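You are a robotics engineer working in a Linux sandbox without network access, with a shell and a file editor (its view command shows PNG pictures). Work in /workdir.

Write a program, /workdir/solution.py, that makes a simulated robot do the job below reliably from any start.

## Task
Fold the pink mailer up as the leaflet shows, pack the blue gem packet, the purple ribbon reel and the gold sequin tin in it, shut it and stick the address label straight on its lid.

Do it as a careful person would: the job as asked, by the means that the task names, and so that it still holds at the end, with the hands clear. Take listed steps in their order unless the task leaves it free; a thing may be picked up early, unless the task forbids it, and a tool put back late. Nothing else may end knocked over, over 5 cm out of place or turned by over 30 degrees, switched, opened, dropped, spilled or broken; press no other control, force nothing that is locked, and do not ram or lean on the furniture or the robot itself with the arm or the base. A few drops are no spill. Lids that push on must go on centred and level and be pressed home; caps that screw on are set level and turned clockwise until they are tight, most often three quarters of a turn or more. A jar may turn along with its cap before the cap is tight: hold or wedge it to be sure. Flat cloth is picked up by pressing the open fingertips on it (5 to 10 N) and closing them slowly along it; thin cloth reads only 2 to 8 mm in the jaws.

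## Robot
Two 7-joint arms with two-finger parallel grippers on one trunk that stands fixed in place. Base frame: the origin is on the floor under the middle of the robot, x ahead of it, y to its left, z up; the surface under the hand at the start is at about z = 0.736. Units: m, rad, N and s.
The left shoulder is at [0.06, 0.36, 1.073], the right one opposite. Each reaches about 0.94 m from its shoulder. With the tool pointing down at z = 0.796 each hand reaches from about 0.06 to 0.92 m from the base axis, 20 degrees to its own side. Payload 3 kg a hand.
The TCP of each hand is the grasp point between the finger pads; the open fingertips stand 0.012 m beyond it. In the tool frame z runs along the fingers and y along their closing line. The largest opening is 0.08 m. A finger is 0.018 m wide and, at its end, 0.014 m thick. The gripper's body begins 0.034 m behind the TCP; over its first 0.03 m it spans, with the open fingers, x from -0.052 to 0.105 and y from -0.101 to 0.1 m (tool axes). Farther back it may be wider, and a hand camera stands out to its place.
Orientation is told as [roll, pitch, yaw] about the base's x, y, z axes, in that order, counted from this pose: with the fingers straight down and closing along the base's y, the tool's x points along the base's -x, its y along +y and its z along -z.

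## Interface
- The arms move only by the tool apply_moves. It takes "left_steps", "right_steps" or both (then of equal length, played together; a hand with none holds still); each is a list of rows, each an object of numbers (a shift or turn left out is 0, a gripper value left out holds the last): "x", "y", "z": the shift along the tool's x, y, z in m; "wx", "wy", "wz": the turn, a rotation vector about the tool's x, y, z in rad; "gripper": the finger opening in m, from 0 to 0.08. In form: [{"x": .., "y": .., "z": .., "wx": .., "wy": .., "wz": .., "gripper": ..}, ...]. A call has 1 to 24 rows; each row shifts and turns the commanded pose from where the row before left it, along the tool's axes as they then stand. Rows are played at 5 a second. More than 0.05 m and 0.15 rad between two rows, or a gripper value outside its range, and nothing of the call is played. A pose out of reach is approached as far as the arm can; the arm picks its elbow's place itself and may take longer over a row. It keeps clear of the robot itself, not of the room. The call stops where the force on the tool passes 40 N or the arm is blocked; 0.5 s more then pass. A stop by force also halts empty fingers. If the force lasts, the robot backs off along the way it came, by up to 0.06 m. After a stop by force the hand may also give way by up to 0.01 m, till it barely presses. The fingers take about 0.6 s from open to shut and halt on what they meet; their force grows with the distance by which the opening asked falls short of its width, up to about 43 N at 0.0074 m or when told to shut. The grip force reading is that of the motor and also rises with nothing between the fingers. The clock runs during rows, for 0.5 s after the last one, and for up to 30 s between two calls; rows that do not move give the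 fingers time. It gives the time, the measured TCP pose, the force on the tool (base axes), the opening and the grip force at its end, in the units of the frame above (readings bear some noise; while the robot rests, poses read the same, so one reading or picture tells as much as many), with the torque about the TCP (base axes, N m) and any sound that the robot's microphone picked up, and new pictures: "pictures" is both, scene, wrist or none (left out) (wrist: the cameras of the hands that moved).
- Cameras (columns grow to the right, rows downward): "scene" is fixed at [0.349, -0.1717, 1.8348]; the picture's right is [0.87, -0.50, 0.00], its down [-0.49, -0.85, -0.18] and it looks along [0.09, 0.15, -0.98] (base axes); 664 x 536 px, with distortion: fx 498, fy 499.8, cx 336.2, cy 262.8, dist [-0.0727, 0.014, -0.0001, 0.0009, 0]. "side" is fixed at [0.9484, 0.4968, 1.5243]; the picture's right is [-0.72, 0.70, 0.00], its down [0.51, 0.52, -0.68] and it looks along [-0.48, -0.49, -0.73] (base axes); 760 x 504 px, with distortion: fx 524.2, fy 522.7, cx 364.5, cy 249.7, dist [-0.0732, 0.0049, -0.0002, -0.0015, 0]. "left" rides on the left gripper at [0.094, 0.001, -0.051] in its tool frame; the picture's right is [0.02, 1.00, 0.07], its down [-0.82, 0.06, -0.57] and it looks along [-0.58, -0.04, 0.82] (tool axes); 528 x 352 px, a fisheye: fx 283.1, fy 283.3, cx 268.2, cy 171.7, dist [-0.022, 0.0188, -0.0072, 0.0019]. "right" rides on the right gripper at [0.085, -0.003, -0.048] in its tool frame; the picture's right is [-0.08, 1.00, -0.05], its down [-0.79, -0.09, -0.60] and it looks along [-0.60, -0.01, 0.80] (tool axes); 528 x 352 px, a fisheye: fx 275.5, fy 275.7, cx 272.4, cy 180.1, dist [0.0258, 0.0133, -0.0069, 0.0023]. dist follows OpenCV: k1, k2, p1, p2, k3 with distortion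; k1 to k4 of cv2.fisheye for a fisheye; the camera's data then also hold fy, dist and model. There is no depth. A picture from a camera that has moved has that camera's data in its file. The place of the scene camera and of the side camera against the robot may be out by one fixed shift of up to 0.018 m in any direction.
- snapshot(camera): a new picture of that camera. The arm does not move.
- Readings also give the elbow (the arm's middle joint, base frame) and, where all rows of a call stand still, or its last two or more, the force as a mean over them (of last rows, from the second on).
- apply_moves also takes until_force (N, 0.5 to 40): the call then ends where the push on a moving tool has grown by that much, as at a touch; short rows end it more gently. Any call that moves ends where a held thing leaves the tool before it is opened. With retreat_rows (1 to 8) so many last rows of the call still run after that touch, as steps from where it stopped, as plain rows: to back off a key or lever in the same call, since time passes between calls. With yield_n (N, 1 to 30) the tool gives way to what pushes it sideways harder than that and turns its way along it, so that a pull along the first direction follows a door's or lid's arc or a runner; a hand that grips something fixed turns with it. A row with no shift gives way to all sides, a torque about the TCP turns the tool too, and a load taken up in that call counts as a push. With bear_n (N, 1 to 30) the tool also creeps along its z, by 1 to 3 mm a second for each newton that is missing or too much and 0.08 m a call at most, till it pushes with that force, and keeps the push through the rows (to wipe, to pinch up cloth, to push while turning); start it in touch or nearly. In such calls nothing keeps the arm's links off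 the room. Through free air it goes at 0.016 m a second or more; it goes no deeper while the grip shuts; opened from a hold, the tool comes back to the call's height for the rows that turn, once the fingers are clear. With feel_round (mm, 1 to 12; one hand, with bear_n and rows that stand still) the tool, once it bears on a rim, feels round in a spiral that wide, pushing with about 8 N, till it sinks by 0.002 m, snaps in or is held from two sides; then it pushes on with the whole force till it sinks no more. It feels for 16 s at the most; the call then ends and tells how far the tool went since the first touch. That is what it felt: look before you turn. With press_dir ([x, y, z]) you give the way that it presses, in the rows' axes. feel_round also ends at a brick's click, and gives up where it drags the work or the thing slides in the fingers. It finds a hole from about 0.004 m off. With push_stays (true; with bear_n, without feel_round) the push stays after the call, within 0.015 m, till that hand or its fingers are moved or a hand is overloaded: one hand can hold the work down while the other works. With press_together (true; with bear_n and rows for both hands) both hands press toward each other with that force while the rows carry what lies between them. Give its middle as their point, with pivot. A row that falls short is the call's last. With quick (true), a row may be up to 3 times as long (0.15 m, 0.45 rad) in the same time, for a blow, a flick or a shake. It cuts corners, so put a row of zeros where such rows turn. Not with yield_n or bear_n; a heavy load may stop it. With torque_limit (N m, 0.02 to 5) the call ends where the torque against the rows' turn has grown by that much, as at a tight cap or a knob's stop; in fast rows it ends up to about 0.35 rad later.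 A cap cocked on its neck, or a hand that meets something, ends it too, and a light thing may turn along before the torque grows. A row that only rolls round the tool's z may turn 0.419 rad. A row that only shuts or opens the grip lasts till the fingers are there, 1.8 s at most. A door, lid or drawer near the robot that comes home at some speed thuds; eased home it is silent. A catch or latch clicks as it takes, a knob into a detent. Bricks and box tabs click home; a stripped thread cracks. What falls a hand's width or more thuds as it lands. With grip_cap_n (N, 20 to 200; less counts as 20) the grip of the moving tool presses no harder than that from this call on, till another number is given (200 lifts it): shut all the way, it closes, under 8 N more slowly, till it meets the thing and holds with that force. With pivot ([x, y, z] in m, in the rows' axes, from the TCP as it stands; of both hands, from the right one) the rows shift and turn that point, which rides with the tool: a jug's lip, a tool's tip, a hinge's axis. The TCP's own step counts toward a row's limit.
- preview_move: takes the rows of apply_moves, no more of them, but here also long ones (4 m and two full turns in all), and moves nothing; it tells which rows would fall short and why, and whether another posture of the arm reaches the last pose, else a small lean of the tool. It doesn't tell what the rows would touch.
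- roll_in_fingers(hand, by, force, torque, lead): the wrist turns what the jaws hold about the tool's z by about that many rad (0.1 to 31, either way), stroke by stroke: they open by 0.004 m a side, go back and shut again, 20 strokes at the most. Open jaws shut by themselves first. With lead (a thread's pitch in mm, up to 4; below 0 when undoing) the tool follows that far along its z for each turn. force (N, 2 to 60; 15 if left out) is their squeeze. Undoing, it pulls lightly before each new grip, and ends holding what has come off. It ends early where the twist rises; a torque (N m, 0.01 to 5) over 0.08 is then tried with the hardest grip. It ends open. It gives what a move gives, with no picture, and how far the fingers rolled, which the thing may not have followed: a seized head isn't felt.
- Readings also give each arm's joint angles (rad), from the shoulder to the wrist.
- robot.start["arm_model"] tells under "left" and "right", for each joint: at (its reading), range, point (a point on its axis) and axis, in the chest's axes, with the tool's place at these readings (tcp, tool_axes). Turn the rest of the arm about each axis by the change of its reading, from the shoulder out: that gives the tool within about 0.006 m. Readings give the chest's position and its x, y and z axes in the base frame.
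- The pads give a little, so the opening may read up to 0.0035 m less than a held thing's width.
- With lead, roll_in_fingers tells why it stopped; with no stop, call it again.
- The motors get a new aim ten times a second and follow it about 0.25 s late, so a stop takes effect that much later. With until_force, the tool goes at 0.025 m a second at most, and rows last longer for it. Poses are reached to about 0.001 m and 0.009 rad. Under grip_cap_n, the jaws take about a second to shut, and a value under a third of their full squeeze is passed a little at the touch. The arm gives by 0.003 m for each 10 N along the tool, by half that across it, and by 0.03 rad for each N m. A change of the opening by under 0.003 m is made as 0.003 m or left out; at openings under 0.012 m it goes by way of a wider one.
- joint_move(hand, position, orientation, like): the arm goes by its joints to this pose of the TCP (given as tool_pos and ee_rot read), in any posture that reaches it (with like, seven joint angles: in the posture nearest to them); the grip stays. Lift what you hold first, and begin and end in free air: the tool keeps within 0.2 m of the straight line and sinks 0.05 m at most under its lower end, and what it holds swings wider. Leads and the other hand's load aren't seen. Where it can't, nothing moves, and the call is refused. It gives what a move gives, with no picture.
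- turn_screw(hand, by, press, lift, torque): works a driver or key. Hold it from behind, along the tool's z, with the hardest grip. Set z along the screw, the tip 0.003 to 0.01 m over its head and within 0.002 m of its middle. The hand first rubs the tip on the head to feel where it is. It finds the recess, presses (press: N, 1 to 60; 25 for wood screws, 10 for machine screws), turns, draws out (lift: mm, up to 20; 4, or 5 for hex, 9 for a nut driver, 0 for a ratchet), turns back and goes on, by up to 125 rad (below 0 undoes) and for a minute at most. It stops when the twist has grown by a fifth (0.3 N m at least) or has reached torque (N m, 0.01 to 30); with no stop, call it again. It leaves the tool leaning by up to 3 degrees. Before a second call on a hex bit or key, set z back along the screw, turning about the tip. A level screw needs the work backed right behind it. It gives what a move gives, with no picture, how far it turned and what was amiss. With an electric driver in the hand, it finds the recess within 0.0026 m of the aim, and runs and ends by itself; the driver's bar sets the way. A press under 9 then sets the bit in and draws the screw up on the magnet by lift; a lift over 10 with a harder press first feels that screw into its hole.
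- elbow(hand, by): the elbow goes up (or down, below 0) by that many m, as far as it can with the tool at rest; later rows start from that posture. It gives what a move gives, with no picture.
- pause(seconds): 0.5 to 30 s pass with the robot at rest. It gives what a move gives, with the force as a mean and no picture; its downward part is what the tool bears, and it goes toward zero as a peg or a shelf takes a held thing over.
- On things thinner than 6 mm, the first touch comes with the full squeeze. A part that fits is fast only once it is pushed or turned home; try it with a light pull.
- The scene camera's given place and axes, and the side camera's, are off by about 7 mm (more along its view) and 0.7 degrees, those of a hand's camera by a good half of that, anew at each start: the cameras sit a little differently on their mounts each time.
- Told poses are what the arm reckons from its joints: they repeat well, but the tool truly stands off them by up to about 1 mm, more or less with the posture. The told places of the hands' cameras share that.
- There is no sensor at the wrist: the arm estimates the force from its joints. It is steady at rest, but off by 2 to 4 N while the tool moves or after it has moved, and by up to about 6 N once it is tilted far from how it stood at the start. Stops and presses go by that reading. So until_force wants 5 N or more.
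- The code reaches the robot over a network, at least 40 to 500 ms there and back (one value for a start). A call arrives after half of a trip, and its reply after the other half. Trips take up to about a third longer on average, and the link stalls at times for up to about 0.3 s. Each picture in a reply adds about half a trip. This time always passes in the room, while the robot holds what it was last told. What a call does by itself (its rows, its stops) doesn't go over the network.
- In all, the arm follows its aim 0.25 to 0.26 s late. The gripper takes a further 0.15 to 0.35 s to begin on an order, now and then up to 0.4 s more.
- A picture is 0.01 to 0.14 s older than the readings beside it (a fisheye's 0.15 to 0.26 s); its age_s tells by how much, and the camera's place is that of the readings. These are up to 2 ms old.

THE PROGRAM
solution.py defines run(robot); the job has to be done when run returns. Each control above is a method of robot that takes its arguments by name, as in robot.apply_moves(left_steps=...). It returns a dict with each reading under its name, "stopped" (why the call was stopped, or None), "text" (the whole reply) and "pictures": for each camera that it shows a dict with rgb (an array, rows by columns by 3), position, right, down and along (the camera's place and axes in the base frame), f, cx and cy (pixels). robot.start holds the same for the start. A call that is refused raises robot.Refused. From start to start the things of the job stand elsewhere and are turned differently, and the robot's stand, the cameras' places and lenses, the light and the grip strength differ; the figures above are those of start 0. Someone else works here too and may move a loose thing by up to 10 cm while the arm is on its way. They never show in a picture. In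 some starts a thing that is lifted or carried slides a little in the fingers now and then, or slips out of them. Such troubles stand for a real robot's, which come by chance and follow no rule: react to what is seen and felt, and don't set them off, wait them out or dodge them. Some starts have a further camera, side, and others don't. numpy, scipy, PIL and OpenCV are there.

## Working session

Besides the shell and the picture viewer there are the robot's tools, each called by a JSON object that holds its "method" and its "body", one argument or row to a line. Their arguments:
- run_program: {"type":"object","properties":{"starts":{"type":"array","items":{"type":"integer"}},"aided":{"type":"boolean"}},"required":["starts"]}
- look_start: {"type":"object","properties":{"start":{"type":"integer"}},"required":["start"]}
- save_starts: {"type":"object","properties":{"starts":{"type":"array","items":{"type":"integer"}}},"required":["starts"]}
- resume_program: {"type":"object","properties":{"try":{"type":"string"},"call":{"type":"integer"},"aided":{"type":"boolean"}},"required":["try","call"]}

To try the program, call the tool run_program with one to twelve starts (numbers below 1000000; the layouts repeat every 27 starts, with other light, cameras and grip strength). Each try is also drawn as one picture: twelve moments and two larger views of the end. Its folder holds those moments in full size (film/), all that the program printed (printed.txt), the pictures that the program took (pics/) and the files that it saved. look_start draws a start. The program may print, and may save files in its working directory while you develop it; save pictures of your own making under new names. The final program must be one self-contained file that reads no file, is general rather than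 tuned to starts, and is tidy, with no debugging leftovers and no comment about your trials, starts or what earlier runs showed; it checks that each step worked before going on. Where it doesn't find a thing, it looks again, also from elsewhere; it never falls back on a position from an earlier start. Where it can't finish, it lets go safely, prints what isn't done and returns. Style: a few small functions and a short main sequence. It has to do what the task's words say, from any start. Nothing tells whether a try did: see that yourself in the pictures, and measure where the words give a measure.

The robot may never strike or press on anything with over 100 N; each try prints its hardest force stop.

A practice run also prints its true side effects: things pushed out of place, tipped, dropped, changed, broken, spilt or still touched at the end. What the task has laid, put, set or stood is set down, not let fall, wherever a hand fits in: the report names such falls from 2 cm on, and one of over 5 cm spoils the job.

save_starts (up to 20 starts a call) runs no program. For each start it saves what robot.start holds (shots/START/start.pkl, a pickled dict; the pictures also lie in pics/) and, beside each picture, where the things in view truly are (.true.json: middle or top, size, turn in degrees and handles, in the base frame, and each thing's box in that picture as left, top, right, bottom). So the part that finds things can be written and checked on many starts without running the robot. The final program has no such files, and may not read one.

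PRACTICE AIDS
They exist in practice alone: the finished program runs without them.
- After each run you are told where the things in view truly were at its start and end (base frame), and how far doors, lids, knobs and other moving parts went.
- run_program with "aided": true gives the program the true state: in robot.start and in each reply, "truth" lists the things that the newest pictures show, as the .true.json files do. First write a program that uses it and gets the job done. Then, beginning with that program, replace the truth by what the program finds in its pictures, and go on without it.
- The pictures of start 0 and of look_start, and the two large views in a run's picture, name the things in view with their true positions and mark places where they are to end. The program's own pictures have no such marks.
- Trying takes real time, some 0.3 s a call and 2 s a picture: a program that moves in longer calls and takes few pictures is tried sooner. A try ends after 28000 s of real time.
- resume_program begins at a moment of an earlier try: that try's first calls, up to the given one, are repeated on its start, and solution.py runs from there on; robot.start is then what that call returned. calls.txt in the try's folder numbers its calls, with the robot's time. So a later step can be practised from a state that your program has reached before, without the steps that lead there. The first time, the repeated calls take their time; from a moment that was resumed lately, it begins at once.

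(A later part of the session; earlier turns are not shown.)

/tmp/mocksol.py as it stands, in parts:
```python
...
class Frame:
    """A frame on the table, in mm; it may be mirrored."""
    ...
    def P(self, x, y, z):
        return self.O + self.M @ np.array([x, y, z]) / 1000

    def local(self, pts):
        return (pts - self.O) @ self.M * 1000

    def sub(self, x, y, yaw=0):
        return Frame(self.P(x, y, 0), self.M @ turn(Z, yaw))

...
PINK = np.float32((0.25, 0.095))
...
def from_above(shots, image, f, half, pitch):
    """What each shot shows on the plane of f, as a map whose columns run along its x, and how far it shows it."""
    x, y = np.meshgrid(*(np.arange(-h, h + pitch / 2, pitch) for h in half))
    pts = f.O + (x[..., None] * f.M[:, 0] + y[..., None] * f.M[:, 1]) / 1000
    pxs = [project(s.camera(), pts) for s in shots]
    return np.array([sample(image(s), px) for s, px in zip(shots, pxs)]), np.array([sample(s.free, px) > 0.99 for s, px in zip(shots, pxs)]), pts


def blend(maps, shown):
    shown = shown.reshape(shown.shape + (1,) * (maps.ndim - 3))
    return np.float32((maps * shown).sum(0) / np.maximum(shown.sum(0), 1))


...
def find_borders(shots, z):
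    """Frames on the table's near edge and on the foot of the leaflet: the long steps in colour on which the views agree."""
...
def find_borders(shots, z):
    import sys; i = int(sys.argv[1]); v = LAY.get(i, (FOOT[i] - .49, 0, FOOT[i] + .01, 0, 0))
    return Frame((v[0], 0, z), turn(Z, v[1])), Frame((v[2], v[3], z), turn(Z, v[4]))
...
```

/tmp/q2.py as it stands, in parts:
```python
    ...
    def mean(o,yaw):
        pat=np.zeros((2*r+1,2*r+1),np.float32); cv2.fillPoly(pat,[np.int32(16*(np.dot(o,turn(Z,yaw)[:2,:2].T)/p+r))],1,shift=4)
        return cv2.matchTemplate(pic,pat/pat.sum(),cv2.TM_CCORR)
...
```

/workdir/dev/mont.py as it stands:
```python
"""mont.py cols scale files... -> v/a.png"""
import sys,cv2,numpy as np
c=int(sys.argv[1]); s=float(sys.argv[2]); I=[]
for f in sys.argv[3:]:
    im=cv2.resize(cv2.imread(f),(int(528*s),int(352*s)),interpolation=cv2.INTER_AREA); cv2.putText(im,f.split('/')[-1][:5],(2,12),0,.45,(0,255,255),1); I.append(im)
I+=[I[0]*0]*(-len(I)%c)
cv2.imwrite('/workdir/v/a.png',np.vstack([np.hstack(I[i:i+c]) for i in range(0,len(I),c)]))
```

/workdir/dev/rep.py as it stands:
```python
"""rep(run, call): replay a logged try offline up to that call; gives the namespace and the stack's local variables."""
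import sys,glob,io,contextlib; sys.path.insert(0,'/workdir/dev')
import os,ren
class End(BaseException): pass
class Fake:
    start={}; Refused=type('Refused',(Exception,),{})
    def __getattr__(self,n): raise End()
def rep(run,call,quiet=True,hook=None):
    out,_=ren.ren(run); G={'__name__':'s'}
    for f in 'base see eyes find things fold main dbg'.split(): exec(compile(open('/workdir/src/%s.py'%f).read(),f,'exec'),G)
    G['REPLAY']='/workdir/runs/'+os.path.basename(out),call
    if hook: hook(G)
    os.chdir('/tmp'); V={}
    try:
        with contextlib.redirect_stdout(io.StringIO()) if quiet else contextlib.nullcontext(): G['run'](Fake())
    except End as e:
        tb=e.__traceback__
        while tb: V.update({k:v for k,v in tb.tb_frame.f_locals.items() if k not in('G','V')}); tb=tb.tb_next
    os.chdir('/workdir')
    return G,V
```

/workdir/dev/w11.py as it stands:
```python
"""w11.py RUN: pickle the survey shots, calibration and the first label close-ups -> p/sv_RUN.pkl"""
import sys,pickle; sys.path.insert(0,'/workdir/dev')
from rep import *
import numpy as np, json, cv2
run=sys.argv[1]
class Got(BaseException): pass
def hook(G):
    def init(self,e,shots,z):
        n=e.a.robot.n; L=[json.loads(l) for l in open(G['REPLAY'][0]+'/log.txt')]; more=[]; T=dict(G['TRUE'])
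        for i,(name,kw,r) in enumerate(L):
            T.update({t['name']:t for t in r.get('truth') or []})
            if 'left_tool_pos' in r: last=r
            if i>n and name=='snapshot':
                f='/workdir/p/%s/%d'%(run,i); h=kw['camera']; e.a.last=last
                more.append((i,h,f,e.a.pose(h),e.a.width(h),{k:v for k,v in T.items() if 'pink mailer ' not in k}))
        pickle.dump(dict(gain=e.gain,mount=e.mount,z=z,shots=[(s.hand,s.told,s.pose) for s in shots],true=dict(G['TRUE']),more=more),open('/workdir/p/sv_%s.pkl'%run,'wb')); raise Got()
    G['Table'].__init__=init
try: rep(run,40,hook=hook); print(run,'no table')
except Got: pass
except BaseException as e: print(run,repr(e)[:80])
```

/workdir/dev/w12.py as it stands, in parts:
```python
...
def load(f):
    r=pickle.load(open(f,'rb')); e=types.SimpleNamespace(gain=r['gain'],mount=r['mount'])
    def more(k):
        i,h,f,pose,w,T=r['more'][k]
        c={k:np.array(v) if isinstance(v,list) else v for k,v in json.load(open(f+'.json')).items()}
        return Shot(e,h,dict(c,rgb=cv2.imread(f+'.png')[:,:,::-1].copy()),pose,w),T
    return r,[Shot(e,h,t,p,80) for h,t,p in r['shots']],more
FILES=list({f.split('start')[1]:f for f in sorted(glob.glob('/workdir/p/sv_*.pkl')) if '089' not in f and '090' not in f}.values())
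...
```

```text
truly, at the start (base frame, m): pink mailer middle [0.454, -0.038, 0.743], turned -133.0 degrees; blue gem packet middle [0.533, 0.221, 0.75], turned 127.0 degrees; pink mailer inside top [0.457, -0.041, 0.744], turned -133.0 degrees; purple ribbon reel middle [0.364, -0.334, 0.75], turned 108.0 degrees; gold sequin tin middle [0.418, 0.139, 0.75], turned 69.0 degrees; address label middle [0.5, -0.435, 0.817], turned -95.0 degrees; label feeder middle [0.548, -0.439, 0.779], turned -95.0 degrees; pink mailer left front ear middle [0.469, 0.096, 0.743], turned to -0.0 degrees (shut 90.0, open 0.0); pink mailer left outer wall middle [0.536, 0.049, 0.743], turned to -0.0 degrees (shut 90.0, open 0.0); pink mailer left wall top middle [0.559, 0.074, 0.743], turned to -0.0 degrees (shut 90.0, open 0.0); pink mailer tuck flap middle [0.629, -0.201, 0.743], turned to -0.0 degrees (shut 90.0, open 0.0); pink mailer right lid wing middle [0.506, -0.221, 0.743], turned to 0.0 degrees (shut 90.0, open 0.0); pink mailer front wall middle [0.395, 0.018, 0.743], turned to 0.0 degrees (shut 90.0, open 0.0); pink mailer left inner wall middle [0.581, 0.098, 0.743], turned to -0.0 degrees (shut 90.0, open 0.0); pink mailer left back ear middle [0.587, -0.014, 0.743], turned to 0.0 degrees (shut 90.0, open 0.0); pink mailer lid middle [0.573, -0.149, 0.743], turned to -0.0 degrees (shut 90.0, open 0.0)
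truly, at the end (base frame, m): pink mailer middle [0.423, 0.037, 0.743], turned -97.0 degrees; blue gem packet middle [0.423, 0.005, 0.753], turned 174.0 degrees; pink mailer inside top [0.427, 0.036, 0.744], turned -97.0 degrees; purple ribbon reel middle [0.425, 0.065, 0.753], turned 100.0 degrees; gold sequin tin middle [0.418, 0.016, 0.77], turned 94.0 degrees; address label middle [0.423, 0.02, 0.803], turned -94.0 degrees; label feeder middle [0.548, -0.439, 0.779], turned -95.0 degrees; pink mailer right wall top middle [0.413, -0.048, 0.804], turned to 88.5 degrees (shut 90.0, open 0.0); pink mailer right back ear middle [0.441, -0.051, 0.772], turned to 89.5 degrees (shut 90.0, open 0.0); pink mailer left wall top middle [0.434, 0.121, 0.804], turned to 89.2 degrees (shut 90.0, open 0.0); pink mailer right outer wall middle [0.413, -0.051, 0.774], turned to 89.5 degrees (shut 90.0, open 0.0); pink mailer right lid wing middle [0.416, -0.039, 0.779], turned to 93.9 degrees (shut 90.0, open 0.0); pink mailer right inner wall middle [0.414, -0.044, 0.774], turned to 90.8 degrees (shut 90.0, open 0.0); pink mailer left outer wall middle [0.434, 0.124, 0.774], turned to 89.5 degrees (shut 90.0, open 0.0); pink mailer left back ear middle [0.462, 0.118, 0.772], turned to 89.5 degrees (shut 90.0, open 0.0); pink mailer left inner wall middle [0.433, 0.117, 0.774], turned to 90.2 degrees (shut 90.0, open 0.0)
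truly, parts that move: pink mailer left front ear turns from 90 (shut) to 0 (open) degrees: -0 at the start, -54.2 to 148.9 on the way, 89.4 at the end; pink mailer left outer wall turns from 90 (shut) to 0 (open) degrees: -0 at the start, -0 to 90.5 on the way, 89.5 at the end; pink mailer left wall top turns from 90 (shut) to 0 (open) degrees: -0 at the start, -2.3 to 90.6 on the way, 89.2 at the end; pink mailer tuck flap turns from 90 (shut) to 0 (open) degrees: -0 at the start, -0 to 115.6 on the way, 88.1 at the end; pink mailer right lid wing turns from 90 (shut) to 0 (open) degrees: 0 at the start, -1.4 to 157.8 on the way, 93.9 at the end; pink mailer front wall turns from 90 (shut) to 0 (open) degrees: 0 at the start, 0 to 153.6 on the way, 89.3 at the end; pink mailer left inner wall turns from 90 (shut) to 0 (open) degrees: -0 at the start, -0 to 140.3 on the way, 90.2 at the end; pink mailer left back ear turns from 90 (shut) to 0 (open) degrees: 0 at the start, -0.1 to 148.9 on the way, 89.5 at the end

# survey @0: 
# room @27: goal[0.42 0.03]|gem packet w45.5|>[0.61 0.3 ]|down2.8|sequin tin w48.1|>[0.43 0.36]|down3.3|drag-22+43 2.0 1.7|
# F @94: pry-0.3 e0 F=20|pry-0.3 e2 F=46| F=19|fold F=149 lfe=-32 rfe=-32 17N|> F=92|
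# ears r @120: pry-0.2 e0 rbe=25|pry-0.2 e1 rbe=48| rbe=21|fold rbe=148 3N|> rbe=88|sweep F=87 rfe=150|> rfe=90|
# ears l @150: pry0.0 e0 lbe=24|pry0.0 e1 lbe=47| lbe=20|fold lbe=149 4N|> lbe=89|sweep lfe=149|> lfe=89|
# B @181: pry-0.2 e0 rt=13 ri=15|pry-0.2 e0 ri=33| rt=1 ri=12|up B=53 6N|hold B=85|
# side r @215: fold ro=7 rt=12 ri=131 2N|> ri=72|up w2.9 ro=1 rt=-2 ri=21 7N|rest lbe=93 ro=55 ri=44|<235 -2,0,0.0 ro45/55>
# roll r @235: in B=90 ro=90 rt=5 ri=90|down g30 lbe=97 rt=10 ri=139 6N|z19.3 lbe=89 rt=69 ri=107|[!261 heard: click] z17.3 rt=89 ri=91|anchor|
# side l @279: pry-0.2 e2 lt=13 li=15|pry-0.2 e2 li=34| lt=1 li=13|fold lo=4 lt=11 li=130 3N|> li=72|up w2.9 lo=84 lt=-2 li=22 6N|rest lo=47 li=44|
# roll l @310: in lo=88 lt=5 li=90|down g32 lt=9 li=140 4N|[!326 left tool] z19.5 lt=71 li=102|[!332 left tool] [!334 heard: click] z17.5 lt=91 li=90|anchor|
# gem @360: missed|missed|gem packet w45.7|down1.1|
# rib @407: ribbon reel w51.3|down3.4|
# seq @436: sequin tin w48.1|down8.0|
# wing l @465: wing lid=-6 lw=157|> lw=93|<481 -2,2,-0.1>
# wing r @486: wing rw=158|> rw=94|<502 0,2,-0.4>
# tuck @502: bent lid=-17 tuck=82|> lid=-4 tuck=48|[!509 right hand short: row 4 (row 4: the arm would meet the other arm; short by 0.012] 
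# shut @513: over tuck=86| lid=17 tuck=114| lid=29 6N|[!519 left tool]  lid=61 11N| lid=84 tuck=95 11N|press lid=92 tuck=88|press|
# label @533: w0.40|pin1.1|label 1.00 2.4|
END [0.423, 0.037, 0.743] -97.0 ('cket', [32, 4, 10], 0) ('reel', [-28, -1, 10], 0) (' tin', [21, -2, 27], 0) ('abel', [17, 2, 60], 3) 3.0 lw=93 rw=94

start 67: the program ran to its end; ended at 96 s after 64 calls; force stops 0; side effects: none; picture: runs/092_start67/film.png
truly, at the start (base frame, m): pink mailer middle [0.514, -0.091, 0.748], turned -87.0 degrees; blue gem packet middle [0.514, 0.184, 0.754], turned -101.0 degrees; pink mailer inside top [0.518, -0.091, 0.749], turned -87.0 degrees; purple ribbon reel middle [0.51, -0.469, 0.754], turned -68.0 degrees; gold sequin tin middle [0.624, 0.22, 0.754], turned -119.0 degrees; address label middle [0.628, -0.412, 0.822], turned -116.0 degrees; pink mailer left inner wall middle [0.505, 0.095, 0.748], turned to -0.0 degrees (shut 90.0, open 0.0); pink mailer left wall top middle [0.507, 0.062, 0.748], turned to -0.0 degrees (shut 90.0, open 0.0); pink mailer right inner wall middle [0.522, -0.276, 0.748], turned to -0.0 degrees (shut 90.0, open 0.0); pink mailer right wall top middle [0.521, -0.243, 0.748], turned to -0.0 degrees (shut 90.0, open 0.0); pink mailer right outer wall middle [0.519, -0.21, 0.748], turned to -0.0 degrees (shut 90.0, open 0.0); pink mailer left outer wall middle [0.508, 0.028, 0.748], turned to -0.0 degrees (shut 90.0, open 0.0); pink mailer left back ear middle [0.589, 0.02, 0.748], turned to 0.0 degrees (shut 90.0, open 0.0); pink mailer right front ear middle [0.438, -0.202, 0.748], turned to -0.0 degrees (shut 90.0, open 0.0); pink mailer right back ear middle [0.599, -0.194, 0.748], turned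 to 0.0 degrees (shut 90.0, open 0.0); pink mailer left front ear middle [0.428, 0.013, 0.748], turned to -0.0 degrees (shut 90.0, open 0.0)
truly, at the end (base frame, m): pink mailer middle [0.514, -0.091, 0.748], turned -87.0 degrees; blue gem packet middle [0.514, 0.184, 0.754], turned -101.0 degrees; pink mailer inside top [0.518, -0.09, 0.749], turned -87.0 degrees; purple ribbon reel middle [0.51, -0.469, 0.754], turned -68.0 degrees; gold sequin tin middle [0.711, 0.3, 0.754], turned -110.0 degrees; address label middle [0.628, -0.412, 0.822], turned -116.0 degrees; pink mailer right inner wall middle [0.522, -0.276, 0.748], turned to -0.0 degrees (shut 90.0, open 0.0); pink mailer right wall top middle [0.521, -0.243, 0.748], turned to -0.0 degrees (shut 90.0, open 0.0); pink mailer right outer wall middle [0.519, -0.21, 0.748], turned to 0.0 degrees (shut 90.0, open 0.0); pink mailer right front ear middle [0.438, -0.202, 0.748], turned to 0.0 degrees (shut 90.0, open 0.0); pink mailer right back ear middle [0.599, -0.194, 0.748], turned to 0.0 degrees (shut 90.0, open 0.0); label feeder middle [0.671, -0.434, 0.784], turned -116.0 degrees; pink mailer right lid wing middle [0.681, -0.183, 0.748], turned to 0.0 degrees (shut 90.0, open 0.0); pink mailer front wall middle [0.432, -0.094, 0.748], turned to 0.0 degrees (shut 90.0, open 0.0); pink mailer back wall middle [0.596, -0.087, 0.748], turned to -0.0 degrees (shut 90.0, open 0.0); pink mailer lid middle [0.676, -0.083, 0.748], turned to 0.0 degrees (shut 90.0, open 0.0)
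truly, parts that move: pink mailer left inner wall turns from 90 (shut) to 0 (open) degrees: -0 at the start, -0 to -0 on the way, -0 at the end; pink mailer left wall top turns from 90 (shut) to 0 (open) degrees: -0 at the start, -0 to -0 on the way, -0 at the end; pink mailer right inner wall turns from 90 (shut) to 0 (open) degrees: -0 at the start, -0 to -0 on the way, -0 at the end; pink mailer right wall top turns from 90 (shut) to 0 (open) degrees: -0 at the start, -0 to -0 on the way, -0 at the end; pink mailer right outer wall turns from 90 (shut) to 0 (open) degrees: -0 at the start, -0 to -0 on the way, 0 at the end; pink mailer left outer wall turns from 90 (shut) to 0 (open) degrees: -0 at the start, -0 to -0 on the way, 0 at the end; pink mailer left back ear turns from 90 (shut) to 0 (open) degrees: 0 at the start, 0 to 0 on the way, 0 at the end; pink mailer right front ear turns from 90 (shut) to 0 (open) degrees: -0 at the start, -0 to -0 on the way, 0 at the end

# survey @0: 
# room @29: goal[0.53  0.045]|sequin tin w48.2|>[0.71 0.3 ]|down3.3|Not done: folding the mailer, packing it, shutting it, labelling it; a thing lies out of reach.

END [0.514, -0.091, 0.748] -87.0 ('cket', [-275, 14, 6], 0) ('reel', [377, -24, 6], 0) (' tin', [-380, 217, 6], 0) ('abel', [327, 97, 74], 0) -29.0 F=0 B=-0 lid=0 tuck=-0 lfe=0 lbe=0 lo=0 lt=-0 li=-0 lw=0 rfe=0 rbe=0 ro=0 rt=-0 ri=-0 rw=0

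start 56: the program ran to its end; ended at 56 s after 36 calls; force stops 1, the hardest at 40 N; side effects: none; picture: runs/092_start56/film.png
truly, at the start (base frame, m): pink mailer middle [0.506, -0.231, 0.746], turned 161.0 degrees; blue gem packet middle [0.562, 0.224, 0.752], turned 79.0 degrees; pink mailer inside top [0.505, -0.235, 0.747], turned 161.0 degrees; purple ribbon reel middle [0.425, -0.556, 0.752], turned 132.0 degrees; gold sequin tin middle [0.519, 0.124, 0.753], turned 39.0 degrees; address label middle [0.528, -0.514, 0.819], turned -91.0 degrees; pink mailer tuck flap middle [0.429, -0.457, 0.746], turned to -0.0 degrees (shut 90.0, open 0.0); pink mailer lid middle [0.454, -0.385, 0.746], turned to -0.0 degrees (shut 90.0, open 0.0); label feeder middle [0.576, -0.515, 0.782], turned -91.0 degrees; pink mailer right lid wing middle [0.36, -0.353, 0.746], turned to 0.0 degrees (shut 90.0, open 0.0); pink mailer left lid wing middle [0.548, -0.417, 0.746], turned to 0.0 degrees (shut 90.0, open 0.0); pink mailer back wall middle [0.48, -0.309, 0.746], turned to -0.0 degrees (shut 90.0, open 0.0); pink mailer right back ear middle [0.378, -0.273, 0.746], turned to 0.0 degrees (shut 90.0, open 0.0); pink mailer left back ear middle [0.582, -0.342, 0.746], turned to 0.0 degrees (shut 90.0, open 0.0); pink mailer front wall middle [0.532, -0.154, 0.746], turned to 0.0 degrees (shut 90.0, open 0.0); pink mailer right outer wall middle [0.393, -0.193, 0.746], turned to -0.0 degrees (shut 90.0, open 0.0)
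truly, at the end (base frame, m): pink mailer middle [0.506, -0.231, 0.746], turned 161.0 degrees; blue gem packet middle [0.562, 0.224, 0.752], turned 79.0 degrees; pink mailer inside top [0.505, -0.235, 0.747], turned 161.0 degrees; purple ribbon reel middle [0.425, -0.556, 0.752], turned 132.0 degrees; gold sequin tin middle [0.519, 0.124, 0.753], turned 39.0 degrees; address label middle [0.528, -0.514, 0.819], turned -91.0 degrees; pink mailer back wall middle [0.48, -0.309, 0.746], turned to -0.0 degrees (shut 90.0, open 0.0); pink mailer left back ear middle [0.582, -0.342, 0.746], turned to 0.0 degrees (shut 90.0, open 0.0); pink mailer left outer wall middle [0.619, -0.269, 0.746], turned to 0.0 degrees (shut 90.0, open 0.0); pink mailer lid middle [0.454, -0.385, 0.746], turned to 0.0 degrees (shut 90.0, open 0.0); pink mailer front wall middle [0.533, -0.154, 0.746], turned to 0.0 degrees (shut 90.0, open 0.0); pink mailer left wall top middle [0.651, -0.28, 0.746], turned to -0.0 degrees (shut 90.0, open 0.0); pink mailer left lid wing middle [0.548, -0.417, 0.746], turned to 0.0 degrees (shut 90.0, open 0.0); pink mailer right back ear middle [0.379, -0.273, 0.746], turned to 0.0 degrees (shut 90.0, open 0.0); pink mailer left front ear middle [0.634, -0.189, 0.746], turned to 0.0 degrees (shut 90.0, open 0.0); pink mailer right outer wall middle [0.394, -0.193, 0.746], turned to 0.0 degrees (shut 90.0, open 0.0)
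truly, parts that move: pink mailer tuck flap turns from 90 (shut) to 0 (open) degrees: -0 at the start, -0 to -0 on the way, -0 at the end; pink mailer lid turns from 90 (shut) to 0 (open) degrees: -0 at the start, -0 to -0 on the way, 0 at the end; pink mailer right lid wing turns from 90 (shut) to 0 (open) degrees: 0 at the start, 0 to 0 on the way, 0 at the end; pink mailer left lid wing turns from 90 (shut) to 0 (open) degrees: 0 at the start, 0 to 0 on the way, 0 at the end; pink mailer back wall turns from 90 (shut) to 0 (open) degrees: -0 at the start, -0 to -0 on the way, -0 at the end; pink mailer right back ear turns from 90 (shut) to 0 (open) degrees: 0 at the start, 0 to 0 on the way, 0 at the end; pink mailer left back ear turns from 90 (shut) to 0 (open) degrees: 0 at the start, 0 to 0 on the way, 0 at the end; pink mailer front wall turns from 90 (shut) to 0 (open) degrees: 0 at the start, 0 to 0 on the way, 0 at the end

# survey @0: 
# room @30: goal[0.5   0.045]|[!31 stopped in row 8 (right hand): F 40 N] Not done: folding the mailer, packing it, shutting it, labelling it; stopped in row 8 (right hand): the force on the tool passed its limit at 40 N (the readings are from after the stop); the commanded pose is now the measured one.

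END [0.506, -0.231, 0.746] 161.0 ('cket', [95, -448, 6], 0) ('reel', [-29, 334, 6], 0) (' tin', [103, -340, 7], 0) ('abel', [-113, 260, 73], 0) -252.0 F=0 B=-0 lid=0 tuck=-0 lfe=0 lbe=0 lo=0 lt=-0 li=-0 lw=0 rfe=0 rbe=0 ro=0 rt=-0 rw=0

start 104: the program ran to its end; ended at 1295 s after 605 calls; force stops 2, the hardest at 40 N; side effects: none; picture: runs/092_start104/film.png
truly, at the start (base frame, m): pink mailer middle [0.573, 0.062, 0.749], turned -37.0 degrees; blue gem packet middle [0.681, 0.338, 0.755], turned -20.0 degrees; pink mailer inside top [0.575, 0.065, 0.75], turned -37.0 degrees; purple ribbon reel middle [0.501, -0.261, 0.755], turned 35.0 degrees; gold sequin tin middle [0.543, 0.379, 0.755], turned 124.0 degrees; address label middle [0.724, -0.194, 0.823], turned -112.0 degrees; pink mailer left lid wing middle [0.591, 0.252, 0.749], turned to 0.0 degrees (shut 90.0, open 0.0); pink mailer left back ear middle [0.535, 0.191, 0.749], turned to 0.0 degrees (shut 90.0, open 0.0); pink mailer lid middle [0.67, 0.192, 0.749], turned to -0.0 degrees (shut 90.0, open 0.0); pink mailer left inner wall middle [0.424, 0.174, 0.749], turned to -0.0 degrees (shut 90.0, open 0.0); pink mailer left wall top middle [0.451, 0.154, 0.749], turned to -0.0 degrees (shut 90.0, open 0.0); pink mailer tuck flap middle [0.716, 0.254, 0.749], turned to -0.0 degrees (shut 90.0, open 0.0); pink mailer left outer wall middle [0.478, 0.134, 0.749], turned to -0.0 degrees (shut 90.0, open 0.0); pink mailer back wall middle [0.622, 0.128, 0.749], turned to -0.0 degrees (shut 90.0, open 0.0); pink mailer right front ear middle [0.611, -0.067, 0.749], turned to -0.0 degrees (shut 90.0, open 0.0); label feeder middle [0.768, -0.212, 0.785], turned -112.0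 degrees
truly, at the end (base frame, m): pink mailer middle [0.566, 0.104, 0.749], turned -93.0 degrees; blue gem packet middle [0.568, 0.07, 0.758], turned -2.0 degrees; pink mailer inside top [0.57, 0.104, 0.75], turned -93.0 degrees; purple ribbon reel middle [0.564, 0.133, 0.758], turned 32.0 degrees; gold sequin tin middle [0.563, 0.08, 0.773], turned 127.0 degrees; address label middle [0.566, 0.087, 0.809], turned -92.0 degrees; pink mailer left wall top middle [0.57, 0.189, 0.81], turned to 90.1 degrees (shut 90.0, open 0.0); pink mailer left front ear middle [0.54, 0.191, 0.778], turned to 89.4 degrees (shut 90.0, open 0.0); pink mailer left outer wall middle [0.57, 0.193, 0.78], turned to 89.5 degrees (shut 90.0, open 0.0); pink mailer left lid wing middle [0.571, 0.18, 0.785], turned to 93.9 degrees (shut 90.0, open 0.0); pink mailer left inner wall middle [0.569, 0.185, 0.78], turned to 89.2 degrees (shut 90.0, open 0.0); pink mailer left back ear middle [0.598, 0.188, 0.777], turned to 89.5 degrees (shut 90.0, open 0.0); pink mailer lid middle [0.566, 0.104, 0.808], turned to 91.5 degrees (shut 90.0, open 0.0); label feeder middle [0.768, -0.211, 0.785], turned -112.0 degrees; pink mailer front wall middle [0.514, 0.107, 0.779], turned to 89.3 degrees (shut 90.0, open 0.0); pink mailer tuck flap middle [0.517, 0.106, 0.778], turned to 88.1 degrees (shut 90.0, open 0.0)
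truly, parts that move: pink mailer left lid wing turns from 90 (shut) to 0 (open) degrees: 0 at the start, 0 to 158.5 on the way, 93.9 at the end; pink mailer left back ear turns from 90 (shut) to 0 (open) degrees: 0 at the start, 0 to 149.9 on the way, 89.5 at the end; pink mailer lid turns from 90 (shut) to 0 (open) degrees: -0 at the start, -16.1 to 91.5 on the way, 91.5 at the end; pink mailer left inner wall turns from 90 (shut) to 0 (open) degrees: -0 at the start, -0 to 141.2 on the way, 89.2 at the end; pink mailer left wall top turns from 90 (shut) to 0 (open) degrees: -0 at the start, -2.3 to 91.9 on the way, 90.1 at the end; pink mailer tuck flap turns from 90 (shut) to 0 (open) degrees: -0 at the start, -0 to 115.4 on the way, 88.1 at the end; pink mailer left outer wall turns from 90 (shut) to 0 (open) degrees: -0 at the start, -0.1 to 90.5 on the way, 89.5 at the end; pink mailer back wall turns from 90 (shut) to 0 (open) degrees: -0 at the start, -0 to 91.2 on the way, 91.1 at the end

# survey @0: 
# room @28: goal[0.55 0.09]|sequin tin w46.1|>[0.54 0.43]|down2.8|gem packet w41.8|>[0.73 0.36]|down3.2|drag32-53 1.7 1.7|
# F @95: pry-0.0 e0 F=16|pry-0.0 e2 F=41| F=16|fold F=149 lfe=-32 rfe=-32 20N|> F=93|
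# ears r @122: pry-0.2 e0 rbe=25|pry-0.2 e1 rbe=50| rbe=22|fold rbe=150 1N|> rbe=90|sweep F=86 rfe=152|> rfe=90|
# ears l @153: pry-0.1 e0 lbe=26|pry-0.1 e0 lbe=50| lbe=22|fold lbe=150 2N|> lbe=90|sweep lfe=154|> lfe=92|
# B @182: pry-0.3 e0 rt=13 ri=14|pry-0.3 e0 ri=30| rt=1 ri=11|up B=50 9N|hold B=82|trim-4 B=86|
# side r @219: fold ro=5 rt=11 ri=132 3N|> ri=72|trim2|up w2.9 lbe=94 ro=1 rt=-2 ri=20 4N|rest ro=47 ri=43|
# roll r @243: in ro=90 rt=5 ri=89|down g31 lbe=101 rt=9 ri=140 4N|[!251 left tool] [!259 left tool] [!265 stopped in row 4 (right hand): F 40 N] z20.6 lbe=90 rt=60 ri=113|z19.6 rt=69 ri=109|[!282 stopped in row 3 (right hand): F 40 N] z19.4 rt=73 ri=100|[!284 left tool] [!299 heard: click] z17.9 rt=85 ri=96|anchor ri=92|
# side l @315: pry-0.3 e1 lt=14 li=15|pry-0.3 e1 li=33| lt=1 li=12|fold lo=7 lt=11 li=132 1N|> li=72|up w2.9 lo=84 lt=-2 li=21 7N|rest lo=47 li=45|
# roll l @345: in lo=90 lt=5 li=90|down g30 li=140 2N|z19.4 lt=71 li=103|z19.6 li=107|[!377 heard: click] z17.3 lt=92 li=88|anchor|
# gem @404: gem packet w41.8|down1.3|
# rib @434: ribbon reel w50.0|down1.9|
# seq @463: sequin tin w46.1|down6.3|
# wing l @493: wing lid=-6 lw=158|> F=90 lw=94|<509 -1,1,0.3>
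# wing r @514: wing rw=154|> rw=92|<530 -0,2,-0.6>
# tuck @530: bent lid=-16 tuck=81|> lid=-3 tuck=47|<541 -0,2,-0.6>
# shut @541: over B=90 tuck=82| lid=14 tuck=112| lid=28 tuck=115 6N| lid=57 8N| lid=81 tuck=98 9N|[!549 left tool] press lid=92 tuck=88|press|
# label @559: w0.30|pin0.9|label 1.00 0.5|
END [0.566, 0.104, 0.749] -93.0 ('cket', [34, 4, 9], 0) ('reel', [-29, -4, 9], 0) (' tin', [24, -2, 24], 0) ('abel', [17, 1, 60], 3) 1.0 lw=94
```

```bash
cd /workdir; cat > /tmp/q5.py <<'E'
import json,sys,numpy as np
L=[json.loads(l) for l in open('/workdir/runs/%s/log.txt'%sys.argv[1])]; h=sys.argv[2]
for i in range(int(sys.argv[3]),min(len(L),int(sys.argv[4])+1)):
    n,kw,r=L[i]
    if 'left_tool_pos' in r and n!='preview_move': print(i,n[:5],[k[0] for k in kw if 'steps' in k],r[h+'_tool_pos'],r[h+'_ee_rot'],r[h+'_joint angles'],r[h+'_ft_force'],(r['stopped'] or '')[:40])
    else: print(i,n,r['text'][:200].replace('\n',' ') if n=='preview_move' else '')
E
python3 /tmp/q5.py 092_start56 right 22 34; python3 /tmp/q5.py 092_start67 left 44 58; python3 dev/mont.py 3 0.8 runs/092_start56/film/0[6-9]*.png runs/092_start56/film/1*.png
```

```text
22 apply ['r'] [0.5049, -0.2306, 0.7594] [-0.004, 0.002, -0.002] [0.155, 0.449, 0.093, 2.47, -0.187, 0.232, 0.424] [-1.1, 0.2, 0.2] stopped in row 7 (right hand): the force
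23 apply ['r'] [0.5047, -0.2324, 0.9598] [0.003, -0.001, -0.004] [0.075, -0.089, 0.204, 2.491, 0.031, 0.737, 0.258] [-0.6, -1.4, 0.2] 
24 apply ['l', 'r'] [0.5208, -0.2815, 1.0395] [0.003, 0.0, -0.002] [0.031, -0.204, 0.134, 2.384, 0.037, 0.96, 0.143] [-0.2, 0.0, -1.5] 
25 apply ['r'] [0.5127, -0.4743, 0.9598] [0.004, 0.0, 0.0] [-0.147, -0.073, -0.101, 2.473, -0.005, 0.742, -0.244] [-0.2, -0.2, 1.1] 
26 pause [] [0.5125, -0.4742, 0.9594] [0.0, 0.0, -0.002] [-0.147, -0.073, -0.101, 2.475, -0.01, 0.74, -0.239] [0.1, -0.8, 0.3] 
27 snapshot 
28 apply ['r'] [0.5134, -0.4616, 0.9095] [-0.616, -0.002, -0.069] [-0.086, 0.079, 0.024, 2.463, -0.897, 0.836, 0.71] [-0.1, 0.7, -0.3] 
29 pause [] [0.5134, -0.4613, 0.9094] [-0.615, 0.0, -0.068] [-0.086, 0.079, 0.024, 2.463, -0.894, 0.834, 0.705] [-0.1, 1.0, -0.4] 
30 snapshot 
31 apply ['l', 'r'] [0.5207, -0.61, 1.0384] [-0.013, -0.007, 0.0] [-0.264, -0.042, -0.229, 2.208, -0.019, 0.963, -0.482] [-0.4, 1.9, -0.3] stopped in row 8 (right hand): the force
32 apply ['l'] [0.521, -0.6095, 1.038] [-0.007, -0.005, 0.002] [-0.264, -0.038, -0.229, 2.206, -0.016, 0.965, -0.487] [-0.8, 0.4, -0.3] 
33 apply ['r'] [0.521, -0.6095, 1.038] [-0.007, -0.005, 0.002] [-0.264, -0.038, -0.229, 2.206, -0.016, 0.965, -0.487] [-0.8, 0.4, -0.3] 
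34 apply ['l'] [0.521, -0.6095, 1.038] [-0.007, -0.005, 0.002] [-0.264, -0.038, -0.229, 2.206, -0.016, 0.965, -0.487] [-0.9, 0.4, -0.4] 
44 apply ['l'] [0.7097, 0.2998, 0.7845] [0.0, -0.005, 0.148] [0.033, 0.73, 0.063, 1.787, -0.073, 0.621, 0.286] [0.4, 0.1, 0.5] 
45 apply ['l'] [0.7105, 0.2997, 0.7631] [0.0, -0.005, 0.148] [0.035, 0.777, 0.059, 1.768, -0.075, 0.593, 0.288] [0.6, 0.9, 1.7] stopped in row 17 (left hand): the force
46 apply ['l'] [0.7106, 0.2996, 0.7632] [0.0, -0.005, 0.148] [0.037, 0.777, 0.059, 1.768, -0.075, 0.593, 0.288] [0.6, 0.8, 1.7] 
47 apply ['l'] [0.7105, 0.3008, 0.8747] [-0.002, 0.002, 0.148] [0.023, 0.559, 0.073, 1.806, -0.052, 0.778, 0.271] [0.5, 1.6, -0.3] 
48 apply ['l'] [0.7107, 0.3008, 0.8747] [-0.002, 0.002, 0.148] [0.023, 0.559, 0.073, 1.805, -0.052, 0.78, 0.271] [0.2, 1.6, 0.0] 
49 pause [] [0.7107, 0.3008, 0.8747] [-0.002, 0.002, 0.148] [0.023, 0.56, 0.073, 1.805, -0.052, 0.78, 0.271] [0.1, 1.5, 0.0] 
50 snapshot 
51 apply ['l'] [0.52, 0.3745, 1.0393] [0.0, 0.002, -0.002] [-0.079, -0.223, 0.045, 2.405, 0.014, 0.96, -0.044] [0.4, 1.3, -0.3] 
52 apply ['l', 'r'] [0.5206, 0.2417, 1.0403] [0.002, -0.002, 0.002] [0.04, -0.183, 0.208, 2.358, 0.044, 0.962, 0.222] [-0.4, 1.3, -0.2] 
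53 joint [] [0.5204, 0.2415, 1.0405] [-0.002, -0.004, 0.0] [0.23, -0.182, 0.021, 2.36, 0.005, 0.96, 0.248] [-0.6, -0.4, -0.6] 
54 preview_move every row is in reach
55 preview_move every row is in reach
56 apply ['l'] [0.513, 0.1812, 0.8921] [0.002, -0.002, 1.377] [0.257, 0.126, 0.117, 2.442, -0.03, 0.579, 1.773] [-0.6, -0.4, 0.5] 
57 pause [] [0.5132, 0.1813, 0.8924] [0.002, -0.002, 1.373] [0.255, 0.124, 0.119, 2.442, -0.028, 0.579, 1.77] [-0.6, -0.5, 0.5] 
58 snapshot 
```

View /workdir/v/a.png

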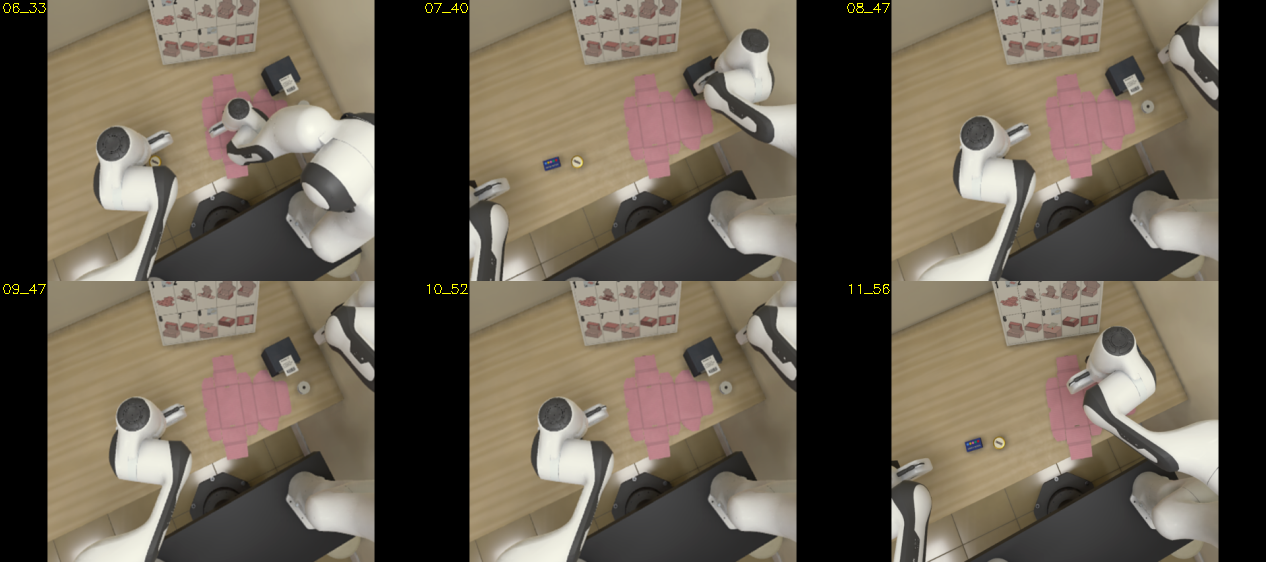

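```bash
cd /workdir && (ls runs | grep -E '^092_' | OMP_NUM_THREADS=1 xargs -P2 -n1 python3 dev/w11.py); cat > /tmp/q6.py <<'E'
import sys; sys.path.insert(0,'/workdir/dev')
from w12 import *
I=[]
for f in sorted(FILES,key=lambda f:int(f.split('start')[1][:-4])%27):
    r,S,more=load(f); n=int(f.split('start')[1][:-4]); z=r['z']; T=r['true']
    edge,leaf=find_borders(S,z)
    g=edge.sub(0,-edge.O[1]*1000)
    maps, shown, pts = from_above(S, tones, g.sub(300,-650), (300, 300), 4)
    im=np.uint8(np.clip(blend(*from_above(S,lambda s:s.rgb,g.sub(300,-650),(300,300),4)[:2]),0,255))[:,:,::-1].copy()
    shown = minimum_filter(shown & (maps[..., 1:].sum(3) < 0.9 * PINK.sum()), (1, 5, 5))
    step = np.linalg.norm(gaussian_filter(maps, (0, 1, 1.5, 0), order=(0, 1, 0, 0)), axis=3)
    step=blend(np.log(np.clip(step / 0.03, 0.5, 5)), shown); prof=step.mean(1); i=prof.argmax(); w=Frame(pts[i,0],g.M)
    p2=prof.copy(); p2[max(0,i-8):i+9]=-9
    print(n%27,n,'edge %.3f %.1f'%(g.O[0],g.yaw),'side y %.3f score %.2f/%.2f'%(w.P(200,0,0)[1],prof[i],p2.max()),'leaflet',w.local(leaf.O)[:2].round(),*['%s %.0f'%(k[-4:],w.local(T[k]['centre'])[1]) for k in ('address label','purple ribbon reel','gold sequin tin') if k in T and w.local(T[k]['centre'])[1]<500])
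    cv2.line(im,(0,i),(20,i),(0,0,255)); im=np.ascontiguousarray(np.swapaxes(im,0,1)[::-1,::-1]); cv2.putText(im,'%d/%d'%(n%27,n),(2,12),0,.4,(0,0,255)); I.append(im)
I+=[I[0]*0]*(-len(I)%9); cv2.imwrite('/workdir/v/a.png',np.vstack([np.hstack(I[i:i+9]) for i in range(0,len(I),9)]))
E
python3 /tmp/q6.py
```

```text
0 0 edge 0.310 -1.0 side y -0.577 score 0.72/0.00 leaflet [496. 447.] abel 151  tin 264
0 54 edge 0.313 -0.5 side y -0.580 score 0.49/0.00 leaflet [492. 450.] abel 155  tin 267
1 28 edge 0.321 -5.0 side y -0.610 score 0.63/0.00 leaflet [497. 550.] abel 215  tin 279
1 55 edge 0.321 -5.0 side y -0.618 score 0.71/0.00 leaflet [497. 558.] abel 223  tin 287
2 2 edge 0.340 -3.5 side y -0.713 score 0.61/0.00 leaflet [481. 443.] abel 201 reel 152
2 56 edge 0.340 -3.5 side y -0.717 score 0.23/0.05 leaflet [485. 451.] abel 205 reel 156
3 30 edge 0.269 -0.5 side y -0.560 score 0.74/0.00 leaflet [531. 583.] abel 238  tin 202
4 31 edge 0.322 -7.0 side y -0.615 score 0.23/-0.16 leaflet [505. 632.] abel 267  tin 253
5 32 edge 0.380 4.0 side y -0.555 score 0.33/-0.13 leaflet [448. 439.] abel 140  tin 345
5 59 edge 0.380 4.0 side y -0.555 score 0.18/-0.17 leaflet [448. 438.] abel 139  tin 344
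6 33 edge 0.404 -5.0 side y -0.589 score 0.57/-0.03 leaflet [529. 584.] abel 203  tin 178
6 60 edge 0.404 -5.0 side y -0.601 score 0.41/0.00 leaflet [527. 580.] abel 214  tin 189
7 61 edge 0.380 -2.0 side y -0.581 score 0.54/-0.01 leaflet [465. 554.] abel 233  tin 258
8 62 edge 0.391 1.5 side y -0.645 score 0.22/-0.10 leaflet [496. 449.] abel 141  tin 452
9 63 edge 0.383 4.5 side y -0.577 score 0.34/-0.32 leaflet [510. 482.] abel 240 reel 418
9 90 edge 0.384 5.0 side y -0.571 score 0.71/0.00 leaflet [508. 474.] abel 235 reel 414
10 10 edge 0.431 5.5 side y -0.557 score 0.32/0.00 leaflet [535. 656.] abel 195  tin 307
10 64 edge 0.432 5.5 side y -0.557 score 0.34/-0.07 leaflet [533. 648.] abel 195  tin 308
11 11 edge 0.291 -1.0 side y -0.665 score 0.99/0.00 leaflet [414. 641.] abel 231 reel 329
11 65 edge 0.287 -1.0 side y -0.669 score 0.50/0.00 leaflet [417. 645.] abel 235 reel 333
12 39 edge 0.402 6.0 side y -0.594 score 0.26/-0.03 leaflet [478. 480.] abel 256  tin 386
13 13 edge 0.381 0.5 side y -0.640 score 0.15/0.00 leaflet [451. 626.] abel 228 reel 172
13 67 edge 0.380 0.5 side y -0.640 score 0.08/-0.00 leaflet [452. 626.] abel 228 reel 172
14 41 edge 0.435 -6.0 side y -0.664 score 0.57/-0.02 leaflet [452. 529.] abel 164  tin 191
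15 42 edge 0.304 6.5 side y -0.588 score 0.35/-0.09 leaflet [531. 651.] abel 203  tin 319
16 70 edge 0.268 -5.5 side y -0.654 score 0.52/-0.07 leaflet [502. 518.] abel 184 reel 263
17 44 edge 0.303 -3.0 side y -0.592 score 0.61/-0.16 leaflet [501. 440.] abel 192  tin 375
18 45 edge 0.276 5.0 side y -0.630 score 0.35/-0.23 leaflet [488. 539.] abel 312  tin 373
19 46 edge 0.282 1.0 side y -0.602 score 0.70/-0.16 leaflet [508. 681.] abel 233
20 47 edge 0.313 4.5 side y -0.553 score 0.58/-0.16 leaflet [446. 648.] abel 241  tin 199
21 48 edge 0.352 7.0 side y -0.486 score 0.76/-0.36 leaflet [470. 433.] abel 238
22 49 edge 0.278 2.5 side y -0.637 score 0.84/0.00 leaflet [524. 607.] abel 220
23 23 edge 0.393 1.5 side y -0.521 score 0.45/0.00 leaflet [489. 445.] abel 323 reel 262
23 50 edge 0.394 1.5 side y -0.521 score 0.57/-0.20 leaflet [493. 485.] abel 323 reel 262
23 77 edge 0.394 1.5 side y -0.525 score 0.26/-0.00 leaflet [488. 449.] abel 327 reel 266
23 104 edge 0.394 1.5 side y -0.517 score 0.57/-0.07 leaflet [493. 485.] abel 319 reel 258
24 51 edge 0.306 -2.0 side y -0.693 score 0.42/-0.14 leaflet [471. 538.] abel 238  tin 313
24 78 edge 0.306 -2.0 side y -0.693 score 0.62/-0.16 leaflet [472. 538.] abel 238  tin 313
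25 79 edge 0.442 -5.0 side y -0.689 score 0.34/-0.03 leaflet [473. 479.] abel 192  tin 191
26 53 edge 0.288 -4.0 side y -0.690 score 0.44/-0.11 leaflet [521. 502.] abel 299  tin 214
26 80 edge 0.290 -4.0 side y -0.683 score 0.50/0.00 leaflet [520. 494.] abel 291  tin 206
```

View /workdir/v/a.png

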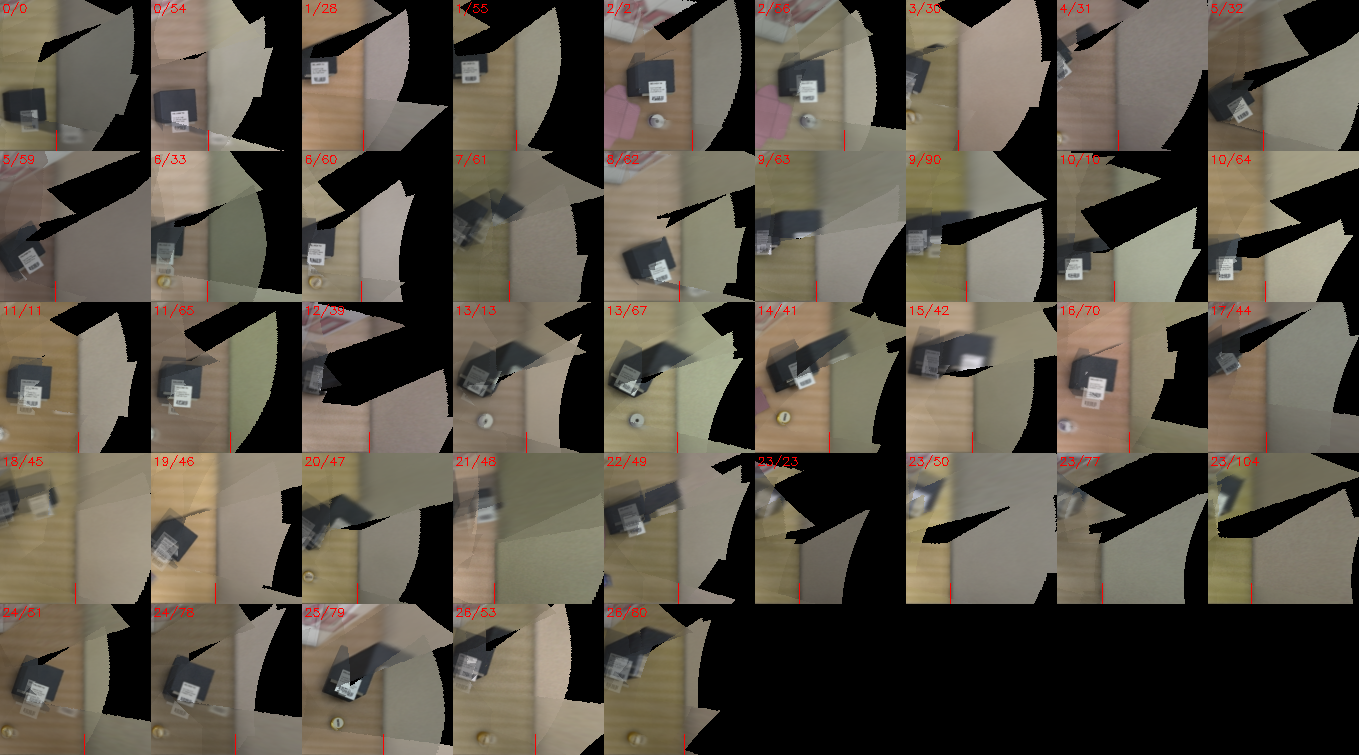

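```bash
cd /workdir && cat > /tmp/q7.py <<'E'
import json,glob,numpy as np
for d in sorted(glob.glob('/workdir/runs/0[789]*')):
    if d[14:17] not in('079','085','086','088','091','092'): continue
    P={}; held=0; out=[]
    for i,l in enumerate(open(d+'/log.txt')):
        n,kw,r=json.loads(l)
        if 'left_tool_pos' in r:
            last=r
            if any(r[h+'_gripper_force']>10 and r[h+'_gripper_width']>.035 for h in('left','right')): held=i
        for t in r.get('truth') or []:
            k=t['name']
            if k[-3:] in('ket','eel','tin','der'):
                c=np.array(t['centre'])
                if k in P and np.linalg.norm(c-P[k][1])>.012 and held<P[k][0]+(P[k][0]==0):
                    out.append('%s %d-%d %s->%s hand %s'%(k[-6:],P[k][0],i,P[k][1][:2],c[:2],np.round(min((np.array(last[h+'_tool_pos'])-P[k][1] for h in('left','right')),key=np.linalg.norm),2)))
                P[k]=i,c
    for o in out: print(d[14:],o)
E
python3 /tmp/q7.py; grep -c missed runs/09[12]*/printed.txt | grep -v ':0'
```

```text
086_start44 packet 51-52 [0.393 0.332]->[0.391 0.305] hand [-0.   -0.    0.06]
088_start44 in tin 55-56 [ 0.472 -0.216]->[ 0.445 -0.212] hand [-0.   -0.    0.05]
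088_start44 in tin 56-57 [ 0.445 -0.212]->[ 0.4   -0.206] hand [ 0.03 -0.    0.05]
088_start79 n reel 384-385 [0.751 0.26 ]->[0.79  0.227] hand [0.   0.   0.05]
091_start42 n reel 385-386 [0.324 0.202]->[0.351 0.166] hand [-0.    0.    0.05]
091_start42 n reel 386-387 [0.351 0.166]->[0.363 0.149] hand [-0.03  0.04  0.05]
091_start46 n reel 58-59 [0.377 0.307]->[0.434 0.313] hand [-0.    0.    0.05]
091_start46 n reel 59-60 [0.434 0.313]->[0.46  0.316] hand [-0.06 -0.    0.05]
092_start54 packet 357-358 [0.436 0.381]->[0.499 0.398] hand [-0.01  0.    0.05]
092_start54 packet 358-359 [0.499 0.398]->[0.521 0.404] hand [-0.07 -0.02  0.05]
092_start65 packet 367-368 [0.614 0.296]->[0.587 0.235] hand [-0.    0.    0.05]
092_start78 n reel 37-38 [0.458 0.242]->[0.501 0.205] hand [-0.    0.    0.05]
runs/091_start42/printed.txt:1
runs/091_start46/printed.txt:1
runs/092_start54/printed.txt:1
runs/092_start65/printed.txt:1
runs/092_start78/printed.txt:1
```

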